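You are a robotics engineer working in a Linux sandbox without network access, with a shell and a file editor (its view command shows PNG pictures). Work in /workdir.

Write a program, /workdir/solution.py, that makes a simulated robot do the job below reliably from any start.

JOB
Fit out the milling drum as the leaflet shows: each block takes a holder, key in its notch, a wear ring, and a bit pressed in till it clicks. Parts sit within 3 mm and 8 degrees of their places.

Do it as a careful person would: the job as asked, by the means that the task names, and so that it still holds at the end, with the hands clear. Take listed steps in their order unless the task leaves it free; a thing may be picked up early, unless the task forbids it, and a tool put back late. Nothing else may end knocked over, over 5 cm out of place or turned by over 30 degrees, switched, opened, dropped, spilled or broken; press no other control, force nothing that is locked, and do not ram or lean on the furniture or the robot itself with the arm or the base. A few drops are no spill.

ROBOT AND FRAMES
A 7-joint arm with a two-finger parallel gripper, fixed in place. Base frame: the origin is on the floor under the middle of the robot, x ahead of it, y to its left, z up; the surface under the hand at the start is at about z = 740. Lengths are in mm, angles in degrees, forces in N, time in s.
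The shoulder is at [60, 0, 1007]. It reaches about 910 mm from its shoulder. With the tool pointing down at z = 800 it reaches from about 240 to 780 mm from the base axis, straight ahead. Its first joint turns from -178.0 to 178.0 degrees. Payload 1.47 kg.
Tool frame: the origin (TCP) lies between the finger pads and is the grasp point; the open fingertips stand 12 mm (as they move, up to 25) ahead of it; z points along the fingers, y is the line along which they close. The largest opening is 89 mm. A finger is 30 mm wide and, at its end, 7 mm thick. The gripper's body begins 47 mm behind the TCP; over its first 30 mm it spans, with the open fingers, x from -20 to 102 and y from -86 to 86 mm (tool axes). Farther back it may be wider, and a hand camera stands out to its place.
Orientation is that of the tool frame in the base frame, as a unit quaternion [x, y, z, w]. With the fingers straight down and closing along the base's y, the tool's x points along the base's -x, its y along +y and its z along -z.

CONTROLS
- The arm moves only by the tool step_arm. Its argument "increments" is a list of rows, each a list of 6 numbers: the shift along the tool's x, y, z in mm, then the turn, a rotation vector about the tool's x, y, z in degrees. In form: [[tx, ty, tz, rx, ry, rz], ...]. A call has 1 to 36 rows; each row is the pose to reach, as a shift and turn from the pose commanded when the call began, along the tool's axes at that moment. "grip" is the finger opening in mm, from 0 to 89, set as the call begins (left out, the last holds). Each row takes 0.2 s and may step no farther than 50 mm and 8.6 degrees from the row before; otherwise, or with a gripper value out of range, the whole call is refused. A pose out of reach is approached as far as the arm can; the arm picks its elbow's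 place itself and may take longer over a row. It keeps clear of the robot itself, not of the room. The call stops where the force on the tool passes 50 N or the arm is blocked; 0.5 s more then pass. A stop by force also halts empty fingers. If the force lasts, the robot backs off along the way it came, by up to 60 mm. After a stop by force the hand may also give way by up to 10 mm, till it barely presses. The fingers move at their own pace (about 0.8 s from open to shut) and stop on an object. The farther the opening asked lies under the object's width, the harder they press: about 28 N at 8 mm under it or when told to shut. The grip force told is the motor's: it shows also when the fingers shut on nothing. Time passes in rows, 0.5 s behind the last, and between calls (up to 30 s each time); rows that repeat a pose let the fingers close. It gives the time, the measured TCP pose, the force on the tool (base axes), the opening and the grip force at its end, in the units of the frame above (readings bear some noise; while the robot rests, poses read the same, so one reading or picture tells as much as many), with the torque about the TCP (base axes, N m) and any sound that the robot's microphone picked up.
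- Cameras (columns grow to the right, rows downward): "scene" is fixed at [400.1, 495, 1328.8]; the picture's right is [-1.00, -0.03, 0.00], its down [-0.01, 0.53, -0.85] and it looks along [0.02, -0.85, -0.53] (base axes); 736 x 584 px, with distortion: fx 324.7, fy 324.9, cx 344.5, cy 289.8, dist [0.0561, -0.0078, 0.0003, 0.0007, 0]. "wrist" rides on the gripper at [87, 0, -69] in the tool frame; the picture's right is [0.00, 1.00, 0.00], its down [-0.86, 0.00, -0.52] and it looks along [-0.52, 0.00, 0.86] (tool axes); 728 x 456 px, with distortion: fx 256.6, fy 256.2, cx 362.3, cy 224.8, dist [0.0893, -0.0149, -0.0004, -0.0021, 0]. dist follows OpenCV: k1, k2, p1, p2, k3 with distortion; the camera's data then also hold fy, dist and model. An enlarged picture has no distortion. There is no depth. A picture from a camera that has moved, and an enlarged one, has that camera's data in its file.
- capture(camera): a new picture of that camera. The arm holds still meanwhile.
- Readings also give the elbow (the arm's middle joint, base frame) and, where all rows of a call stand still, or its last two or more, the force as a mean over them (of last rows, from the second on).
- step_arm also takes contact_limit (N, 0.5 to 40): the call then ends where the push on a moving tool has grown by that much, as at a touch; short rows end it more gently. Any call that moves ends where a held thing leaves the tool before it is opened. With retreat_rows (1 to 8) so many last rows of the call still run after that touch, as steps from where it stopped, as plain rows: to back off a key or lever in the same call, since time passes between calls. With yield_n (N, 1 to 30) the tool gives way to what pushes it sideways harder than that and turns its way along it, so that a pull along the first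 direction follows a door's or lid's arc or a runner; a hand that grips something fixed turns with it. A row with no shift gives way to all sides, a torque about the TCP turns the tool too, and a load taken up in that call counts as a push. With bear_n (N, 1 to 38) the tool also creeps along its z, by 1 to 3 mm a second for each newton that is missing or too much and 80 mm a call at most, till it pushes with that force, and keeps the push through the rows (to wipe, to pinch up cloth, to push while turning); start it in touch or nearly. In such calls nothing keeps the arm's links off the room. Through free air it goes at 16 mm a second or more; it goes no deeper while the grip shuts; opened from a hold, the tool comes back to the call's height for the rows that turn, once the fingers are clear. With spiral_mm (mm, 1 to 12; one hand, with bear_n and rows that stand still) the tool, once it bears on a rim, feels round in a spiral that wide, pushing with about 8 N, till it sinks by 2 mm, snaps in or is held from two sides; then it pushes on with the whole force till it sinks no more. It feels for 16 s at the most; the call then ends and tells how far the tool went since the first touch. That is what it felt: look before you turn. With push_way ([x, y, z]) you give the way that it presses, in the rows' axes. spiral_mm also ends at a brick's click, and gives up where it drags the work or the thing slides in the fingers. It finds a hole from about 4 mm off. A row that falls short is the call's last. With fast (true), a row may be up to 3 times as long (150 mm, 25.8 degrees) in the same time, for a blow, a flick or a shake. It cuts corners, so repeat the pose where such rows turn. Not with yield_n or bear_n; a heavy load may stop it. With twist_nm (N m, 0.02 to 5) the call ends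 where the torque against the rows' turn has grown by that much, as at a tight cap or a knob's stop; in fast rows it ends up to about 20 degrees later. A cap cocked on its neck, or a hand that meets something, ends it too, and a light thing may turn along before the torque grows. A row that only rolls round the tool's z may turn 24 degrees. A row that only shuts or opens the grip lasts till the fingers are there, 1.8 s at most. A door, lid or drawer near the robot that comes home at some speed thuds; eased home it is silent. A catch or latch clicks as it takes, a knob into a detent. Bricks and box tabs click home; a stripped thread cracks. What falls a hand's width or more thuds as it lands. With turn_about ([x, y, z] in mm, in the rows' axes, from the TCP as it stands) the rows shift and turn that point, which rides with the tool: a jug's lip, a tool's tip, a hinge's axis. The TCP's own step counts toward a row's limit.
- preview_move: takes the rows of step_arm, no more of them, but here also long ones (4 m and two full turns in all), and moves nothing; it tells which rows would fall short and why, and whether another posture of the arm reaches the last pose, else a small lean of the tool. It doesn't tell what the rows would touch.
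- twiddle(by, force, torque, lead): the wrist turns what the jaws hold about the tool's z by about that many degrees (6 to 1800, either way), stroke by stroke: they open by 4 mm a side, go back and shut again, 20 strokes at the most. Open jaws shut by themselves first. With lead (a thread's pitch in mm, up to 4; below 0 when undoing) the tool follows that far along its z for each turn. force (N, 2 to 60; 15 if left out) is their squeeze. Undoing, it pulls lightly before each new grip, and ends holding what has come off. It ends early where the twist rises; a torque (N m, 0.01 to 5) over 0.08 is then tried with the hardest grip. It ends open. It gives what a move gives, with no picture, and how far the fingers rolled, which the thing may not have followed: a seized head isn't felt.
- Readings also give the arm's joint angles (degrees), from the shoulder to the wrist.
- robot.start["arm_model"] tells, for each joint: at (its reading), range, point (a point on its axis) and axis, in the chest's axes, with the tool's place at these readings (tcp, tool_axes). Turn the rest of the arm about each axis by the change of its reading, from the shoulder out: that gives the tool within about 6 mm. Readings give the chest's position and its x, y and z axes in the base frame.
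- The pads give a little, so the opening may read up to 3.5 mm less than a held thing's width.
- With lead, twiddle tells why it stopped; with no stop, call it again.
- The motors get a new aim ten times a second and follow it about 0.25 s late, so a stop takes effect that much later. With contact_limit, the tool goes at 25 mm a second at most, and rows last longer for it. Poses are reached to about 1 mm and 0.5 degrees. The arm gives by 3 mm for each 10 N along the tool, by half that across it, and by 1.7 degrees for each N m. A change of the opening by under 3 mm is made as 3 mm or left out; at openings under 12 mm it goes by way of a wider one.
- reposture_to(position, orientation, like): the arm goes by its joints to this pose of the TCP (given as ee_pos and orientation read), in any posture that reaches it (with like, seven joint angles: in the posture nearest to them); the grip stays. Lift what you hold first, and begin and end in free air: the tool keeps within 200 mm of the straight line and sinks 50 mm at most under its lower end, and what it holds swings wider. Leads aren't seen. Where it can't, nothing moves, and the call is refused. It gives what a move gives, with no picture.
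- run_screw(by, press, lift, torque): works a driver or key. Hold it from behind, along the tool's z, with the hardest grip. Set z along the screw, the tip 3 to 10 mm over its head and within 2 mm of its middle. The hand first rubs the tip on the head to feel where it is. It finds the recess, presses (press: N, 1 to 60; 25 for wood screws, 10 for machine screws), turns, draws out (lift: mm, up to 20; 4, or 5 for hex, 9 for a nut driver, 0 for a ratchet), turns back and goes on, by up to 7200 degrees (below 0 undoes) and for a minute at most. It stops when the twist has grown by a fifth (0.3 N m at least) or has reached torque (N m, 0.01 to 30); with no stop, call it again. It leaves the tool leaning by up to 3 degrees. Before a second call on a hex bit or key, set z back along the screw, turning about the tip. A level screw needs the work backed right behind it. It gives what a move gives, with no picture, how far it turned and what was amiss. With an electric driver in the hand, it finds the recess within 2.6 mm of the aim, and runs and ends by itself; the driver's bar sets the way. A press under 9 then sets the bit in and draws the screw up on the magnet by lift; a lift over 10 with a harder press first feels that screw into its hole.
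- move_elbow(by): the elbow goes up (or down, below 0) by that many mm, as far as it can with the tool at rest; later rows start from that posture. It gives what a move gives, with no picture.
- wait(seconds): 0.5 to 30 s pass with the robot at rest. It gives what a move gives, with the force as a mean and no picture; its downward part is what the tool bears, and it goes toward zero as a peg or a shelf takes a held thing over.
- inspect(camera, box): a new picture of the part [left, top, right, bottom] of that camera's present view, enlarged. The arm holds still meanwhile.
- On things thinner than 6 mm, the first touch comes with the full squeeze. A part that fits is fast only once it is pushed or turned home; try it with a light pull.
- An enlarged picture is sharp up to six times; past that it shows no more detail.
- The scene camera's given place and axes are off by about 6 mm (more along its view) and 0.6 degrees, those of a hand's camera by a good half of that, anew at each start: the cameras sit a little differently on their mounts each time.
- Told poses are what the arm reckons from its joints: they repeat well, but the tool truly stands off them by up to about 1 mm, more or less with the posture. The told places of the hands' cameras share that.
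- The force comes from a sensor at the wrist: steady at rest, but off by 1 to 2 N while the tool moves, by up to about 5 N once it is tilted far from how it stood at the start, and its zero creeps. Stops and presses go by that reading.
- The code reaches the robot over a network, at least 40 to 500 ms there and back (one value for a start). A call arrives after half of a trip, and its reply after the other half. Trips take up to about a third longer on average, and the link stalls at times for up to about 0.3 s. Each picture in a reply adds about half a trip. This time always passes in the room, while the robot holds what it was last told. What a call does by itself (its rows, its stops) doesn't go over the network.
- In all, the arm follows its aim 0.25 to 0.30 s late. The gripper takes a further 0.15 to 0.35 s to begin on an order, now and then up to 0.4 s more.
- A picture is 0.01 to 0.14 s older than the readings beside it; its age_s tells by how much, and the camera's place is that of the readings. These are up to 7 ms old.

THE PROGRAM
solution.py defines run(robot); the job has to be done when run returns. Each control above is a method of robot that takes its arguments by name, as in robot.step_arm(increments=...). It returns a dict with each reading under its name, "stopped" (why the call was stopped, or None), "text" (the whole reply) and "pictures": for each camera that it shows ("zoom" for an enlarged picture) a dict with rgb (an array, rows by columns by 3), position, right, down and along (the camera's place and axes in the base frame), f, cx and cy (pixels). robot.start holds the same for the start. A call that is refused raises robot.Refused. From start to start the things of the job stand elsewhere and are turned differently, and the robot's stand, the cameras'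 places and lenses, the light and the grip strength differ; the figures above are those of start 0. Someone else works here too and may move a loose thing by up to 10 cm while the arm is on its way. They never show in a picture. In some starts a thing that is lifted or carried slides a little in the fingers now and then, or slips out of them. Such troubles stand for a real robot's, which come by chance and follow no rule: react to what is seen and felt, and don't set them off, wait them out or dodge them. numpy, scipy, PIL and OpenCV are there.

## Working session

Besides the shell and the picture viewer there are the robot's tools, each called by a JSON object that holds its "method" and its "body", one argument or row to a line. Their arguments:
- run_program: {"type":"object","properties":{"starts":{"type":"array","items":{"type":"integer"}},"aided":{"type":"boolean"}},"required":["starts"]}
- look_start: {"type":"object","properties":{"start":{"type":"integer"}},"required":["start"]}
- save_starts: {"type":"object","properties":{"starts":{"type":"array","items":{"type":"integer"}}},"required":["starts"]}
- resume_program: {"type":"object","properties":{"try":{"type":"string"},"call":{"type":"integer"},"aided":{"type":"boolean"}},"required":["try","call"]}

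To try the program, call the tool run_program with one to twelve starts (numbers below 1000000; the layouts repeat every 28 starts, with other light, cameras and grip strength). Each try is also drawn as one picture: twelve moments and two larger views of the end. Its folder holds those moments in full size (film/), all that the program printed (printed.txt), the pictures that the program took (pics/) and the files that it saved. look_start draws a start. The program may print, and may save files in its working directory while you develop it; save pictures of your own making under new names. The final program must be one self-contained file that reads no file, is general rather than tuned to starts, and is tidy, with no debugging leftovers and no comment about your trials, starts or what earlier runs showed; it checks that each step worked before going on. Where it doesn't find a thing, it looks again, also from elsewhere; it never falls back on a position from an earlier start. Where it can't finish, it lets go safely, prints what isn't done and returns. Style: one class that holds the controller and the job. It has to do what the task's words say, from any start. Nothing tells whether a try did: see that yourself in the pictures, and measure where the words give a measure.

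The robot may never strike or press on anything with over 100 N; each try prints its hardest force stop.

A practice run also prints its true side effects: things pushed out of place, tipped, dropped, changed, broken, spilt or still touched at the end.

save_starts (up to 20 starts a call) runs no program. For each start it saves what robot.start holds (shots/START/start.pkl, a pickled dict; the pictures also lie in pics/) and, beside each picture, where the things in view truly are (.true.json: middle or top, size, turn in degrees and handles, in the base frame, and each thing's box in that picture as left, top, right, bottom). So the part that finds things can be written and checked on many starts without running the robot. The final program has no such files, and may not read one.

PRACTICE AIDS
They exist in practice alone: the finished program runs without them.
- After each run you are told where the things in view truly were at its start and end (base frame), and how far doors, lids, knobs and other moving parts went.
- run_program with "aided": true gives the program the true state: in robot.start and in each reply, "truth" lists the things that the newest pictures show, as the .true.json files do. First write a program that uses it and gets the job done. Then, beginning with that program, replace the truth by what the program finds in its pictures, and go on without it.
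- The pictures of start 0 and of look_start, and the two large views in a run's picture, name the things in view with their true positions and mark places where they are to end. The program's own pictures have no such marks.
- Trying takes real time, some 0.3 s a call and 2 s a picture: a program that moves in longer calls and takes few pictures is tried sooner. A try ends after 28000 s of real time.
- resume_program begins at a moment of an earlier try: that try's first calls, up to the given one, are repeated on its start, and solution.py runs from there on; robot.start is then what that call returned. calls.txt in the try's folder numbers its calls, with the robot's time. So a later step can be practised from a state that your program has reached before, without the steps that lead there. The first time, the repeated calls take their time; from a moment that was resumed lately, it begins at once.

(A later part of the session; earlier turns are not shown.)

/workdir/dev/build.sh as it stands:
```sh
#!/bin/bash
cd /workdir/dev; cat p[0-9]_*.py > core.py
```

```bash
cd /workdir/dev; cat p7_hand.py
```

```text
    # ------------------------------------------------------------ looking at one part

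    @staticmethod
    def middle(thing):
        return apply(thing.pose, Z * MIDDLE[thing.kind])

    def refit(self, thing, views, reaches=(4, 3, 2, 1.5, 1), stiffness=0.0):
        """Refines a part's pose in these pictures; returns how well they bear it out."""
        model = self.model(thing.kind, self.middle(thing), thing, keyed=thing.keyed)
        T = self.fit(thing.pose, model, views, reaches, stiffness + np.r_[np.zeros(5), not thing.keyed])
        mark = self.agreement(T, model, views)
        self.note('refit', thing.kind, mark, inverse(thing.pose) @ T)
        if mark > SURE:
            thing.pose = self.settled(thing.kind, T)
        return mark

    def examine(self, thing):
        """Looks closely at a loose part for its exact pose, and for a holder's key."""
        kind, spot = thing.kind, self.middle(thing)
        on_rim = kind == 'ring' and thing.pose[2, 2] < 0.8
        views = self.close_look(spot, 3 if kind == 'holder' else 2,
                                facing=thing.pose[:3, 2] if on_rim else None)
        thing.keyed = False
        if self.refit(thing, views) < GOOD:
            model = self.model(kind, spot, thing)
            T, mark = (self.any_ring(spot, model, views) if kind == 'ring'
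                       else self.second_thoughts(kind, thing.pose, model, views))
            self.note('second thoughts', mark, inverse(thing.pose) @ T)
            showing = sum(self.agreement(T, model, [view]) > FAINT for view in views)
            if mark < SURE or showing < 2 or self.clashes(kind, T, thing):
                self.refuted[kind].append(spot)
                raise Lost(f"the {kind} isn't where it was", thing)
            thing.pose = self.settled(kind, T)
        thing.examined, thing.mark = True, 1.0
        if kind == 'holder':
            self.examine_key(thing, views)

    def examine_key(self, thing, views):
        """Looks at a holder from the side where its key seems to be, till that is beyond doubt."""
        for _ in range(3):
            self.find_key(thing, views)
            guess = thing.pose[:3, 0]
            views += self.close_look(self.middle(thing), 1, facing=guess + 0.5 * Z)
            if self.refit(thing, views[-1:], (1,), 1e3) < FAINT:
                raise Lost("the holder isn't where it was", thing)
            lead = self.find_key(thing, views)
            self.note('key', lead, angle(guess, thing.pose[:3, 0]))
            if lead > 5 and angle(guess, thing.pose[:3, 0]) < 45:
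                thing.keyed = True
                self.refit(thing, views, (2, 1.5, 1, 1))
                return
        raise Trouble("the holder's key doesn't show")

    def look_in_hand(self, view):
        """Measures how the part sits in the fingers; returns how far it has slid or turned."""
        thing = self.held
        T = self.tool @ thing.in_hand
        closing = self.tool[:3, :3] @ (0.01, 1, 0)
        start = frame(apply(T, Z * MIDDLE[thing.kind]), T[:3, 2], np.cross(closing, T[:3, 2]))
        inner = inverse(start) @ T
        whole = self.model(thing.kind, start[:3, 3], thing, keyed=thing.keyed)

        def model(F, view):
            return whole(F @ inner, view)

        reaches, stiffness = (3, 2, 1.5, 1, 0.7, 0.7), [0.1, 0.3, 0.1, 3, 0.05, 0.3]
        F, mark = self.best_fit(start @ pose(np.outer((0, -5, 5), Z)), model, [view], reaches, stiffness)
        for pitches in (np.arange(-30, 31, 10), np.outer(np.arange(40, 131, 10), (1, -1)).ravel()):
            if mark < GOOD + 0.05:
                starts = [pose(self.tool[:3, :3] @ (x, 0, z)) @ start @ spin(Y, pitch)
                          for x, z, pitch in product((-12, -6, 0, 6, 12), (-6, 0, 6, 12, 18), pitches)]
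                F, mark = max((F, mark), self.best_fit(starts, model, [view], (4,) + reaches, stiffness),
                              key=lambda found: found[1])
        slide = inverse(start) @ F
        self.note('in hand', mark, slide)
        self.show(view, model(F, view))
        if mark < SURE + 0.08:
            raise Trouble(f"couldn't make out the {thing.kind} in the fingers")
        thing.in_hand = inverse(self.tool) @ F @ inner
        return max(np.linalg.norm(slide[:3, 3]), np.linalg.norm(turn_of(slide)))

    def locate_block(self, block, views, parts=()):
        """The shift by which a block shows off its reckoned place, going by these parts on it or
        else by its face; how well the pictures bear that out; and by how many edges."""
        face = self.drum @ BLOCKS[block]
        marks = [(self.model(t.kind, face[:3, 3], t), inverse(face) @ t.pose) for t in parts]
        hiding = [s for t in self.things if t is self.held or t.block is not None and not parts
                  for s in placed(self.tool @ t.in_hand if t is self.held else t.pose,
                                  SHAPES[t.kind] + SHAPES['key'] * t.keyed)]

        def model(F, view):
            edges = np.vstack([whole(F @ inner, view) for whole, inner in marks]
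                              or [self.drum_edges(F @ inverse(BLOCKS[block]), view)])
            edges = edges[np.linalg.norm(edges[:, :3] - F[:3, 3], axis=1) < 70]
            return edges[self.in_sight(view, edges[:, :3], hiding, -0.5)]

        stiffness = [0.5, 0.5, 3 if len(views) == 1 else 0.5, 300, 300, 300]
        F = self.fit(face, model, views, (3, 2, 1.5, 1, 0.7), stiffness)
        mark, count = self.agreement(F, model, views), sum(len(model(F, view)) for view in views)
        self.note('seat', mark, inverse(face) @ F, count)
        self.show(views[0], model(F, views[0]))
        return F @ inverse(face) if mark > SURE else np.eye(4), mark, count

    def look_at_seat(self, view, block):
        """The shift by which the place for the held part lies off its reckoned place."""
        below = [t for t in self.things if t.block == block]
        shift, mark, count = self.locate_block(block, [view], below)
        if below and mark < SURE + 0.03 and count > 35 and not self.setbacks[self.held.kind][block]:
            self.sound_up_to = None
            raise Trouble("the block doesn't look as it should")
        return shift

    def show(self, *a):
        pass

    # ------------------------------------------------------------ taking and putting down

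    def spare_opening(self, tool, way, width, solids):
        """The widest opening round a part of this width that the things beside it allow."""
        path = pose(np.outer([0, 12, 30], way)) @ tool
        for opening in (width + 24, width + 18, width + 13):
            points = self.hand_points(opening)
            if min(gap(apply(path, points), solids).min() - 3,
                   apply(tool, points)[:, 2].min() - self.bench - 1) > 0:
                return opening
        return width + 8

    def approach(self, plan, way):
        """Takes the hand to 55 mm short of the plan's grip, and returns that grip's present pose."""
        thing = plan.thing
        goal = thing.pose @ plan.grip
        self.travel(pose(55 * way) @ goal, then=goal)
        view = self.photograph(apply(thing.pose, SURFACE[thing.kind] * (1.6, 1.6, 1)))
        in_view = len(self.model(thing.kind, self.middle(thing), thing)(thing.pose, view)) > 25
        if in_view and self.refit(thing, [view], (3, 2, 1.5, 1), np.r_[2, 2, 2, 3, 3, 3]) < FAINT:
            self.mishaps.append(goal)
            raise Lost(f"the {thing.kind} isn't where it was", thing)
        return thing.pose @ plan.grip

    def take(self, plan):
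        """Grips a part and lifts it a little."""
        thing = plan.thing
        goal = thing.pose @ plan.grip
        way = self.way_out(goal, plan.width, self.obstacles(thing))
        opening = self.spare_opening(goal, way, plan.width, self.obstacles(thing))
        self.set_grip(opening)
        goal = self.approach(plan, way)
        self.follow([pose(40 * way) @ goal, goal], 5, contact_limit=4)
        self.note('down', inverse(goal) @ self.tool, self.reply['stopped'])
        arrived, thing.examined = self.offset(goal) < 2.5, False
        if arrived:
            self.set_grip(0)
            self.note('grip', self.opening, plan.width, self.reply['force'])
        if not arrived or not (-1.6 if thing.keyed else -4) < self.opening - plan.width < 1.5:
            self.mishaps.append(goal)
            self.set_grip(opening)
            self.follow([pose(55 * way) @ goal], 8)
            raise Trouble(f"the fingers didn't get a true hold of the {thing.kind}")
        thing.in_hand = inverse(self.tool) @ thing.pose
        thing.in_hand[1, 3] += (inverse(plan.grip) - thing.in_hand)[1] @ (0, 0, MIDDLE[thing.kind], 1)
        thing.width, self.held = self.opening, thing
        lift = self.lift()
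        self.follow([pose(lift) @ self.tool], np.linalg.norm(lift) / 5.5)
        self.note('lift', self.opening, self.reply['force'], self.reply['stopped'], lift.round())

    def lift(self):
        """The shift that frees the held part: along a bore, straight up, or aslant from under a
        ledge and away from the bench's edge."""
        T, solids = self.tool @ self.held.in_hand, self.obstacles()
        if T[2, 2] > 0.7 and gap(T[None, :3, 3], solids)[0] < -3:
            return 50 * T[:3, 2]
        ways = level(heading(self.drum[:3, 0]) + np.arange(0, 360, 45))
        shifts = np.vstack([30 * Z] + [ways * aside + Z * up for aside, up in (
            (12, 30), (30, 75), (60, 75), (95, 75), (30, 30), (55, 30), (90, 30))])
        path = pose(np.multiply.outer(np.linspace(0.2, 1, 5), shifts)) @ self.tool
        onward = pose(np.outer((20, 45), Z))[:, None] @ path[-1]
        room = self.room(np.concatenate([path, onward]), self.moving_points(), solids, 8)
        costs = (np.minimum(self.postures(path[-1], self.joints)[1], 6) + np.linalg.norm(shifts, axis=1) / 60
                 + 2 * np.maximum(0, 2 - room[:5].min(0)) + np.maximum(0, 1 - room[5:].min(0)) / 2
                 + np.maximum(0, 140 - self.inland(self.middle(self.held) + shifts)) / 25)
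        return shifts[costs.argmin()]

    def peril(self, tools):
        """How apt the held part is to bounce off the bench if it falls with the tool there."""
        places = (tools @ self.held.in_hand @ pose(Z * MIDDLE[self.held.kind]))[..., :3, 3]
        height = np.maximum(20, places[..., 2] - self.bench)
        return (height / 200) ** 2 + 4 * np.exp(-2 * np.maximum(0, self.inland(places)) / height)

    def crossings(self, goal, like):
        """Level swings, low over the bench, that turn the hand about the upright as the goal
        needs it: the pose to rise to first, the joints at the end, and the peril. Best first."""
        points, solids = self.moving_points(), self.obstacles()
        turn = goal[:3, :3] @ self.tool[:3, :3].T
        yaw = np.degrees(np.arctan2(turn[1, 0] - turn[0, 1], turn[0, 0] + turn[1, 1]))
        least = max(0, self.bench + CARRY_HEIGHT - apply(self.tool, points)[:, 2].min())
        bearing, length, rise = box(range(0, 360, 20), range(1, 362, 40), least + np.r_[0, 35, 70]).T
        starts = pose(np.outer(rise, Z)) @ self.tool
        ends = pose(level(bearing) * length[:, None]) @ starts
        ends[:, :3, :3] = spin(Z, yaw)[:3, :3] @ self.tool[:3, :3]
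        first, (last, strain) = self.postures(starts, self.joints)[0], self.postures(ends, like)
        costs = ((1.5 + np.abs(last - first).max(1) / 50) * (self.peril(starts) + self.peril(ends)) / 2
                 + length / 800 + strain / 4)
        guesses = costs + (np.linalg.norm((goal - ends)[:, :3, 3], axis=1) / CLIMB_SPEED
                           * (self.peril(ends) + 2 * self.peril(goal)) / 3)
        for share in (1, 0.5, 0.25, 0.75):
            live = np.flatnonzero(guesses < np.inf)
            if len(live):
                poses = self.forward(first[live] + share * (last - first)[live])[0]
                guesses[live[self.room(poses, points[::3], solids) < 12]] = np.inf
        for k in np.argsort(guesses):
            if guesses[k] < np.inf:
                up = self.room(np.linspace(self.tool, starts[k], 8), points, solids)
                over = self.room(self.forward(np.linspace(first[k], last[k], 16))[0], points, solids)
                if up.min() > min(up[0], 4) - 2 and over.min() > 12:
                    guesses[np.linalg.norm((ends - ends[k])[:, :3, 3], axis=1) < 65] = np.inf
                    yield starts[k], last[k], costs[k]

    def climb(self, joints, goal):
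        """The least perilous clear curve from this posture up to a pose, and its peril."""
        points, solids = self.moving_points(), self.obstacles()
        start = self.forward(joints[None])[0][0]
        shift, turn = (start - goal)[:3, 3], turn_of(inverse(goal) @ start)
        rise, aside, over = box((0.5, 1, 1.5), (0, 0.4), (0, 40, 80, 130)).T[..., None, None]
        t = np.linspace(0, 1, 15)[:, None]
        curves = ((1 - t) ** 3 * shift + 3 * (1 - t) ** 2 * t * (shift - rise * shift * Z)
                  + 3 * (1 - t) * t ** 2 * (aside * shift * (1, 1, 0) + over * Z))
        paths = pose(curves) @ goal @ pose(turn=(1 - t) * turn)
        seconds = np.linalg.norm(np.diff(curves, axis=1), axis=2) / CLIMB_SPEED
        costs = (seconds * self.peril(paths[:, 1:])).sum(1)
        room = self.room(paths, points, solids)
        wanted = np.minimum(20, room[:, -1:] - 3 + 0.1 * np.linalg.norm(curves, axis=2))
        costs[(room < np.minimum(wanted, room[:, :1] + 30 * t.T)).any(1)] = np.inf
        path = paths[costs.argmin()]
        return path, costs.min() + self.postures(path, joints)[1].max() / 4

    def carry(self, goal, then):
        """Takes the held part up to a pose so that it is only briefly at a height from which it
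        could bounce off the bench: it goes low as far as it can, and then climbs in one sweep."""
        least, best = np.inf, None
        for start, joints, cost in islice(self.crossings(goal, self.postures(then[None])[0][0]), 5):
            path, more = self.climb(joints, goal)
            if cost + more < least:
                least, best = cost + more, (start, joints, path)
        if best is not None:
            start, joints, path = best
            self.note('carry', apply(inverse(self.drum), np.array([self.tool, start, path[0]])[:, :3, 3]).round().tolist())
            if not (self.offset(start) > 3 and self.follow([start]) or self.swing(joints)):
                self.follow(path[2::2], CLIMB_SPEED / 5)
            self.note('climbed', inverse(goal) @ self.tool, (self.joints - self.postures(goal[None], joints)[0][0]).round().tolist())

    def let_go(self, way):
        """Opens the fingers and draws the hand back."""
        thing, self.held = self.held, None
        thing.pose = self.tool @ thing.in_hand
        self.set_grip(self.spare_opening(self.tool, way, self.opening + 2, self.obstacles(thing)))
        self.follow([pose(way * 55) @ self.tool], 10)

    def view_of_held(self, *more):
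        thing = self.held
        return self.photograph(np.vstack([apply(self.tool @ thing.in_hand, (
            SURFACE[thing.kind] * (1.3, 1.3, 1.15) - 8 * Z)), *more]))

    def lower(self, goal):
        """Lowers the held part till it rests on something, and leaves it there."""
        self.follow([goal], 2, contact_limit=3)
        self.note('lowered', inverse(goal) @ self.tool, self.reply['stopped'])
        self.let_go(self.way_out(self.tool, self.opening, self.obstacles()))

    def put_down(self, plan):
        """Puts the held part down on the bench."""
        thing = self.held
        for _ in range(3):
            self.travel(pose(Z * 30) @ plan.goal @ inverse(thing.in_hand), then=plan.goal @ plan.grip)
            if self.look_in_hand(self.view_of_held()) < 10:
                goal = plan.goal @ inverse(thing.in_hand)
                self.follow([pose(Z * 12) @ goal], 10)
                return self.lower(pose(Z * -4) @ goal)
            self.follow([pose(Z * 40) @ self.tool], 10)
            plan = self.put_down_plan()
            if plan.cost == np.inf:
                break
        raise Trouble(f'the {thing.kind} turned in the fingers')

    def shove(self, plan):
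        """Pushes or rolls a part over the bench with the shut fingers."""
        thing = plan.thing
        self.set_grip(0)
        goal = self.approach(plan, Z)
        self.follow([pose(Z * 35) @ goal, goal], 4, contact_limit=3)
        self.note('down', inverse(goal) @ self.tool, self.reply['stopped'])
        arrived, stroke = self.offset(goal) < 2.5, pose(plan.way * plan.stroke)
        if arrived and plan.act == 'roll':
            bearing = dict(bear_n=4, push_way=(-self.tool[2, :3]).tolist())
            self.follow([self.tool] * 4, **bearing)
            self.note('bears', (self.tool - goal)[:3, 3], self.reply['force'])
            self.follow([stroke @ self.tool], 1.5, **bearing)
        elif arrived:
            # A bit rolls on at the speed it was pushed with.
            self.follow([stroke @ goal], 1.2 if thing.kind == 'bit' else 3, contact_limit=7)
        self.note('shoved', (self.tool - goal)[:3, 3].round(), self.reply['force'], self.reply['stopped'])
        share = np.clip((self.tool - goal)[:3, 3] @ plan.way / plan.stroke, 0, 1)
        if share * plan.stroke < 15:
            self.mishaps.append(goal)
        thing.pose, thing.examined = pose(plan.way * plan.length * share) @ thing.pose, False
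        back = pose(plan.way * -2.5 * (arrived and plan.act == 'shove')) @ self.tool
        self.follow([back, pose(Z * 55) @ back], 8)

    # ------------------------------------------------------------ fitting

    def held_at(self, seat, height, roll=0.0):
        """The tool pose that has the held part this far out of its seat."""
        return seat @ pose(Z * height, Z * roll) @ inverse(self.held.in_hand)

    def short_of(self, seat):
        """How far the held part still stands out of its seat."""
        return (inverse(seat) @ self.tool @ self.held.in_hand)[2, 3]

    def way_in(self, seat):
        """The tool's poses with the held part just before its seat, and as far in as it can go."""
        kind = self.held.kind
        return (self.held_at(seat, TRAVEL[kind] + 16),
                self.held_at(seat, overhang(kind, inverse(self.held.in_hand))))

    def line_up(self, seat, block):
        """Brings the held part just before its seat; returns the seat as measured there."""
        thing = self.held
        for _ in range(3):
            before, within = self.way_in(seat)
            self.travel(before, then=within)
            view = self.view_of_held(apply(seat, barrel((32, TRAVEL[thing.kind]))))
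            slid = self.look_in_hand(view)
            if thing.keyed and abs(self.opening - thing.width) > 1.5:
                raise Trouble('the holder rolled in the fingers')
            if slid < 4.5:
                return self.look_at_seat(view, block) @ seat
            seats, costs = self.fittings(thing, block, inverse(thing.in_hand)[None],
                                         np.array([self.opening]))
            if costs[0] == np.inf:
                break
            seat = seats[0]
        raise Trouble(f'the {thing.kind} slid too far in the fingers')

    def slide_in(self, seat):
        """Slides the held part into its seat by feel; returns whether it is safe to let go of."""
        kind = self.held.kind
        entry, end = TRAVEL[kind], overhang(kind, inverse(self.held.in_hand)) - 3
        self.follow([self.held_at(seat, entry + 7)], 5)
        met = self.follow([self.held_at(seat, end)], 1.5, contact_limit=7)
        self.note('in', inverse(seat) @ self.tool @ self.held.in_hand, self.reply['force'])
        if met and self.short_of(seat) > entry - 3.5:
            way = -seat[:3, 2] @ self.tool[:3, :3]
            self.read(self.robot.step_arm(increments=[[0.0] * 6], bear_n=8, spiral_mm=5,
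                                          push_way=way.tolist()))
            self.note('spiral', inverse(seat) @ self.tool @ self.held.in_hand, self.reply['stopped'])
            seat = seat @ pose((inverse(seat) @ self.tool @ self.held.in_hand)[:3, 3] * (1, 1, 0))
            if self.short_of(seat) > entry - 3.5:
                return False
        if kind == 'bit':
            met = self.follow([self.held_at(seat, end - 4)], 1.2, contact_limit=26, yield_n=2) or met
            self.note('push', inverse(seat) @ self.tool @ self.held.in_hand, end + 3, self.reply['force'], self.clicked())
            return bool(met or self.clicked()) and self.short_of(seat) < RETAINED + 2
        if self.short_of(seat) > 1.5:
            self.follow([self.held_at(seat, end)], 1.5, contact_limit=12, yield_n=2)
            self.note('on', inverse(seat) @ self.tool @ self.held.in_hand, self.reply['force'])
        rest = self.short_of(seat)
        if kind == 'holder' and 5 < rest < 16:
            # The key rests on the block's face: feel to both sides for the notch.
            for roll in np.outer(np.arange(3, 25, 3), (1, -1)).ravel():
                self.follow([self.held_at(seat, rest + 3, roll)], 2)
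                self.follow([self.held_at(seat, end, roll)], 1.5, contact_limit=6)
                self.note('notch', roll, self.short_of(seat))
                if self.short_of(seat) < rest - 3:
                    self.follow([self.held_at(seat, end, roll)], 1.5, contact_limit=10, yield_n=2)
                    break
        return self.short_of(seat) < min(5, entry / 2)

    def clicked(self):
        return any(word in ' '.join(self.sounds) for word in ('snap', 'click'))

    def fit_held(self, plan, block):
        """Puts the held part into its seat and lets go of it."""
        thing, axis = self.held, plan.goal[:3, 2]
        self.carry(*self.way_in(plan.goal))
        try:
            for _ in range(3):
                seat = self.line_up(plan.goal, block)
                self.sounds.clear()
                if self.slide_in(seat):
                    break
                self.follow([pose(axis * (TRAVEL[thing.kind] + 16 - self.short_of(seat))) @ self.tool], 5)
            else:
                raise Trouble(f"the {thing.kind} wouldn't go into its seat")
        except Lost:
            if np.linalg.norm((thing.pose - plan.goal)[:3, 3]) > 110:
                raise
            self.set_grip(50)
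            self.follow([pose(axis * 55) @ self.tool], 10)
            thing.block, thing.home, self.sound_up_to = block, False, None
            return self.check_fitted([thing])
        self.let_go(axis)
        thing.block, thing.clicked = block, self.clicked()
        thing.home = thing.kind != 'bit'
        view = self.photograph(apply(thing.pose, SURFACE[thing.kind] * (1.5, 1.5, 1)))
        if self.refit(thing, [view], (3, 2, 1.5, 1), np.r_[1, 1, 2, 1, 1, 1]) < SURE:
            self.check_fitted([thing])
        elif thing.home:
            thing.pose = plan.goal

    def bear_down(self, start, goal, axis, clicked):
        """Presses along an axis till the click. A side load would jam a bit, and the arm gives way
        aslant, so each short step also steers: till the click by the load, then over the goal."""
        self.follow([pose(3 * axis) @ start], 4)
        unloaded, aim, relief = np.array(self.reply['force']), self.tool[:3, 3], 0
        for _ in range(30):
            load, clicked = self.reply['force'] - unloaded, clicked or self.clicked()
            push, short = load @ axis, (self.tool - goal)[:3, 3] @ axis
            relief = 0 if clicked else relief + (load - push * axis) / 8
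            miss = ((goal if push > 4 else start) - self.tool)[:3, 3] + relief
            aside = miss - (miss @ axis) * axis
            seated = clicked and push > 10
            self.note('bear', push, short, aside @ self.drum[:3, :3], (load - push * axis) @ self.drum[:3, :3], self.sounds[-1])
            if (seated and np.linalg.norm(aside) < 1) or push > 43 or short < -5:
                break
            step = aside / max(1, np.linalg.norm(aside) / 2)
            step -= 0 if seated else axis * min(2.5, (47 - push) / 6)
            aim = aim + step
            if self.read(self.robot.step_arm(increments=[[*step @ self.tool[:3, :3], 0, 0, 0]]))['stopped']:
                return
        uphill = unit(Z - axis * axis[2])
        self.follow([pose(self.tool[:3, 3] - aim + 1.5 * uphill) @ self.tool], 2)

    def press(self, thing):
        """Pushes a bit home with the shut fingertips till it clicks, and sets its stack upright."""
        seat = self.seat('bit', thing.block)
        axis, tip = seat[:3, 2], apply(thing.pose, Z * 97)
        # The stack sags towards the notch: the tip is led a little past upright, and the fingertips'
        # long side runs that way.
        homeward = apply(seat, (-1, 0, 97)) - tip
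        rolls, leans = np.arange(0, 360, 30), np.array([0, -12, 12, -24, 24])[:, None]
        tools = (frame(tip, axis, seat[:3, 0]) @ spin(Z, rolls) @ spin(Y, 180 + leans)
                 @ pose(-Z * fingertip(0)))
        costs = (self.rate(pose(homeward) @ tools, 0, axis, self.obstacles(thing), 25 - homeward @ axis)
                 + np.abs(leans) / 8 + 2 * np.abs(level(rolls)[:, 1]))
        start = tools.reshape(-1, 4, 4)[costs.argmin()]
        goal = pose(homeward) @ start
        self.travel(pose(25 * axis) @ start, then=goal)
        self.set_grip(0)
        self.sounds.clear()
        self.bear_down(start, goal, axis, thing.clicked)
        self.note('press', angle(start[:3, 2], -axis), self.sounds, self.reply['force'], inverse(goal) @ self.tool, homeward @ seat[:3, :3])
        thing.clicked = thing.clicked or self.clicked()
        self.follow([pose(30 * axis) @ self.tool], 8)
        if thing.clicked:
            thing.pose, thing.home = seat, True
        else:
            self.mishaps.append(goal)
            self.check_fitted([thing])
```

```bash
cd /workdir/dev; cat p8_job.py; cat t23.py; cat cover.py; cat mk.py
```

```text
    # ------------------------------------------------------------ the job

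    def fitted(self, kind, block):
        return next((t for t in self.things if t.kind == kind and t.block == block), None)

    def done(self, kind, block):
        thing = self.fitted(kind, block)
        return thing is not None and thing.home

    def check_fitted(self, things):
        """Looks closely at these parts to learn whether they sit in their seats."""
        seats = [self.seat(thing.kind, thing.block) for thing in things]
        middles = np.array([apply(seat, Z * MIDDLE[t.kind]) for t, seat in zip(things, seats)])
        faces = [apply(self.drum @ BLOCKS[thing.block], 0 * Z) for thing in things]
        views = self.close_look(np.mean([*middles, *faces], 0), 2, 45 + 30 * len(things))
        for thing, seat, middle in zip(things, seats, middles):
            model = self.model(thing.kind, middle, thing)
            starts = [thing.pose, *seat @ on_the_way_in(thing.kind)]
            T, mark = self.best_fit(starts, model, views, (3, 2.5, 2, 1.5, 1),
                                    [0.5, 0.5, 0.1, 1, 1, 1])
            if mark < GOOD and thing.kind == 'ring':
                T, mark = self.second_thoughts('ring', seat, model, views)
            T = inverse(self.locate_block(thing.block, views)[0]) @ T
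            x, y, z = (apply(T, Z * MIDDLE[thing.kind]) - middle) @ seat[:3, :3]
            tilt = angle(T[:3, 2], seat[:3, 2])
            self.note('check', thing.kind, thing.block, mark, np.round([x, y, z], 1), tilt)
            # A holder or a ring that is all the way down is centred by its seat.
            aside = np.hypot(x, y) > (2.6 if thing.kind == 'bit' else 4)
            thing.pose, thing.home = T, z < 2.2 and tilt < 5 and not aside
            # A bare holder's top can pass for a ring that sits askew.
            if mark < (GOOD if thing.kind == 'ring' and not thing.home else SURE) or z < -3.5:
                raise Lost(f"the {thing.kind} isn't in its seat", thing)
            if not thing.home:
                # A bit has to be pressed on: pulling at it would lift its holder out.
                thing.block = thing.block if thing.kind == 'bit' else None
                thing.examined = thing.keyed
                raise Trouble(f"the {thing.kind} doesn't sit right")

    def check_drum(self):
        """Looks over the topmost fitted part of each block, two blocks at a time."""
        for pair in ((3, 2), (1, 0)):
            stacks = [[self.fitted(kind, block) for kind in PARTS if self.fitted(kind, block)]
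                      for block in pair]
            tops = [stack[-1] for stack in stacks if stack and stack[-1].home]
            if tops:
                self.check_fitted(tops)

    def look_round(self, near=None):
        """Looks for the parts that are missing: first about this spot, then all over the bench."""
        views = [] if near is None else self.survey(near)
        if views:
            self.find_things(views)
        if not views or any(self.missing(kind) for kind in PARTS):
            views += self.survey()
            self.forget(*self.loose('leaflet', *STANDS))
            for thing in self.loose(*PARTS):
                thing.examined, best = False, self.nearest_views(views, self.middle(thing))
                if self.refit(thing, best, (3, 2, 2)) < SURE:
                    self.forget(thing)
            self.find_things(views)
            self.find_seated(views)
            self.suspect_rings(views)
        self.note('found', [self.missing(kind) for kind in PARTS])

    def advance(self, kind, block):
        """Takes the next step towards this block's part of this kind."""
        seated = self.fitted(kind, block)
        if seated:
            return self.press(seated) if kind == 'bit' else self.check_fitted([seated])
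        if not self.loose(kind):
            self.look_round()
            raise Trouble(f'had to look for a {kind}')
        plan = self.choose(kind, block)
        if not plan.thing.examined:
            return self.examine(plan.thing)
        self.note('plan', plan)
        if plan.act in ('shove', 'roll'):
            return self.shove(plan)
        self.take(plan)
        return self.fit_held(plan, block) if plan.act == 'fit' else self.put_down(plan)

    def is_over_open_bench(self):
        points = apply(self.tool, self.moving_points())
        drops = np.linspace(0, points[:, 2].min() - self.bench, 8)
        return (self.inland(self.tool[:3, 3]) > 60
                and gap(points - np.outer(drops, Z)[:, None], self.obstacles()).min() > 5)

    def free_hand(self):
        """Puts the held part down in the open, by feel, however it hangs in the fingers."""
        if abs(self.opening - self.held.width) > 6 and self.is_over_open_bench():
            return self.lay_down()
        plan = self.put_down_plan()
        if plan.cost < np.inf:
            goal = plan.goal @ plan.grip
        else:
            spots = self.free_spots(self.held)
            if not spots:
                raise Trouble('found no open place on the bench')
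            goal = frame(spots[0][0] + 40 * Z, -Z, spots[0][0] - self.shoulder)
        self.travel(pose(Z * 100) @ goal, self.bench + 320, goal)
        self.lower(pose(Z * (self.bench - goal[2, 3])) @ goal)

    def lay_down(self):
        """Lowers what is still held straight down, and lets go where it comes to rest."""
        if self.held is not None:
            with suppress(Lost):
                self.lower(pose(Z * (self.bench - self.tool[2, 3])) @ self.tool)

    def recover(self, trouble):
        """Gets back to an empty hand and to known places for all things."""
        for _ in range(3):
            print(f'Setback: {trouble}.')
            try:
                if isinstance(trouble, Lost):
                    spot = self.middle(trouble.thing)
                    self.forget(trouble.thing)
                    self.look_round(spot)
                    if spot[2] > self.bench + 70:
                        self.sound_up_to = None
                elif self.held is not None:
                    self.free_hand()
                return
            except Trouble as further:
                trouble = further
        self.lay_down()

    def next_job(self):
        """The kind of part and the block that are next in the leaflet's order, if any is left."""
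        for stage, kind in enumerate(PARTS):
            blocks = [block for block in range(len(BLOCKS)) if self.setbacks[kind][block] < 9
                      and not self.done(kind, block) and all(self.done(k, block) for k in PARTS[:stage])]
            if blocks:
                return kind, min(blocks, key=lambda block: self.setbacks[kind][block] // 3)
        return 'end', None

    def fit_all(self):
        """Works till the drum is done, and looks it over between stages and after a fall."""
        for _ in range(200):
            kind, block = self.next_job()
            self.checkpoint(f'{kind} {block}')
            try:
                if self.sound_up_to != kind:
                    self.check_drum()
                    self.sound_up_to = kind
                if block is None:
                    return
                self.advance(kind, block)
            except (Trouble, self.robot.Refused) as trouble:
                if block is not None:
                    self.setbacks[kind][block] += 1
                self.recover(trouble)

    def withdraw(self):
        """Empties the hand, lifts it clear and opens it."""
        self.lay_down()
        up = self.raised(self.tool, self.bench + 340, self.joints)
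        self.follow([pose(Z * 60) @ self.tool] if up is None else up[0])
        self.set_grip(89)

    def checkpoint(self, *a):
        pass

    def take_stock(self):
        """Finds the drum and all that lies about it."""
        views = self.find_drum()
        views += self.survey()
        self.adjust(views, (5, 4, 3, 2, 1.5, 1, 1))
        self.find_things(views)
        self.suspect_rings(views)
        self.note('found', [self.missing(kind) for kind in PARTS])

    def work(self):
        try:
            self.take_stock()
            self.fit_all()
        except (Trouble, self.robot.Refused) as trouble:
            print(f'Giving up: {trouble}.')
        with suppress(Trouble, self.robot.Refused):
            self.withdraw()
        undone = [f'the {kind} of block {block + 1}' for kind in PARTS
                  for block in range(len(BLOCKS)) if not self.done(kind, block)]
        print('Not done: ' + ', '.join(undone) + '.' if undone else 'The drum is fitted out.')
from off import *
import dbg
def load(run,ks):
    n=int(run.split('start')[1]); J=DrumFitter(Fake(n)); f=lambda k:f'/workdir/runs/{run}/v{k:03d}.pkl'
    d=pickle.load(open(f(ks[-1]),'rb')); J.mount=d['mount']; J.drum=d['drum']; J.bench=J.drum[2,3]; J.things=d['things']; upgrade(J)
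    J.note=lambda *a: print('  ',*map(dbg.fmt,a))
    return J,[loadview(J,f(k)) for k in ks]
def show(J):
    for t in J.things: print(t.kind,t.block,J.middle(t).round() if t.kind in PARTS else t.pose[:3,3].round(),round(angle(t.pose[:3,2],Z)))
if __name__=='__main__':
    J,vs=load('024_start6',range(278,288))
    J.forget(*J.loose(*SHAPES)); J.forget(J.fitted('ring',0),J.fitted('ring',3))
    old=J.try_part
    def tp(kind,starts,views):
        print(kind,apply(starts[0],Z*MIDDLE[kind]).round(),len(J.nearest_views(views,apply(starts[0],Z*MIDDLE[kind]))),end=''); return old(kind,starts,views)
    J.try_part=tp
    t=time.time(); J.find_things(vs); print(time.time()-t); show(J)
"""random placements: cover.py seed count"""
import os; os.environ['OMP_NUM_THREADS']=os.environ['OPENBLAS_NUM_THREADS']='1'
from off import *
from dbg import fmt
seed=int(sys.argv[1]); rng=np.random.default_rng(seed)
S=[('023_start6',749),('023_start2',494),('023_start31',534),('022_start27',352)]
for it in range(int(sys.argv[2])):
    run,call=S[rng.integers(4)]; J=state(run,call); J.mishaps=[]; kind=PARTS[rng.integers(3)]
    J.forget(*J.loose(*PARTS),*[t for t in J.things if t.block==3 and PARTS.index(t.kind)>=PARTS.index(kind)],*[t for t in J.things if t.block is not None and PARTS.index(t.kind)>PARTS.index(kind)])
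    while True:
        x,y,a=rng.uniform(-200,260),rng.uniform(-450,450),rng.uniform(0,360); spot=apply(J.drum,[x,y,0])
        if kind=='ring': T=pose(spot)
        else: T=frame(spot+Z*PROFILES[kind][1][0][0],level(a),Z)@spin(Z,rng.uniform(-130,130))@pose(-50*Z)
        g=gap(apply(T,np.vstack([SURFACE[kind],EDGES[kind][:,:3]]+[KEY]*(kind=='holder'))),J.obstacles(),60).min()
        if 0.5<g<30 and np.linalg.norm((spot-J.shoulder)[:2])<800: break
    t=J.add(kind,T); t.keyed=kind=='holder'; t.examined=True; res=[]; t0=time.time(); T0=t.pose
    for k in range(4):
        try: p=J.choose(kind,3)
        except Trouble: res.append('NONE'); break
        res.append(f'{p.act}:{p.cost:.0f}')
        if p.act!='shove': break
        t.pose=pose(p.way*p.length)@t.pose
    if res[-1][:3] in('NON','sho'): pickle.dump((J.__dict__|dict(robot=None),T0),open(f'cache/bad{seed}_{it}.pkl','wb'))
    print(f'{seed}_{it}',run,kind,np.round([x,y,heading(apply(inverse(J.drum)@T0,Z)-apply(inverse(J.drum)@T0,0*Z)),g,np.linalg.norm((spot-J.shoulder)[:2])]),*res,round(time.time()-t0),flush=True)
"""mk.py dev|final : writes /workdir/solution.py (final = core.py without the hooks)"""
import sys,re,os
os.system('/workdir/dev/build.sh')
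if sys.argv[1]=='dev':
    open('/workdir/solution.py','w').write("import sys; sys.path.insert(0,'/workdir/dev')\nfrom dbg import *\ndef run(robot):\n    Rec(robot).work()\n")
else:
    s=open('/workdir/dev/core.py').read()
    s=re.sub(r"    def (note|show|checkpoint)\(self, \*a\):\n        pass\n\n?","",s)
    s=re.sub(r"^ *self\.(note|show|checkpoint)\(.*\)\n","",s,flags=re.M)
    s=s.rstrip()+"\n\n\ndef run(robot):\n    DrumFitter(robot).work()\n"
    s=re.sub(r"\n\n\n(    #|    def )",r"\n\n\1",s)
    open(sys.argv[2] if sys.argv[2:] else '/workdir/solution.py','w').write(s)
```

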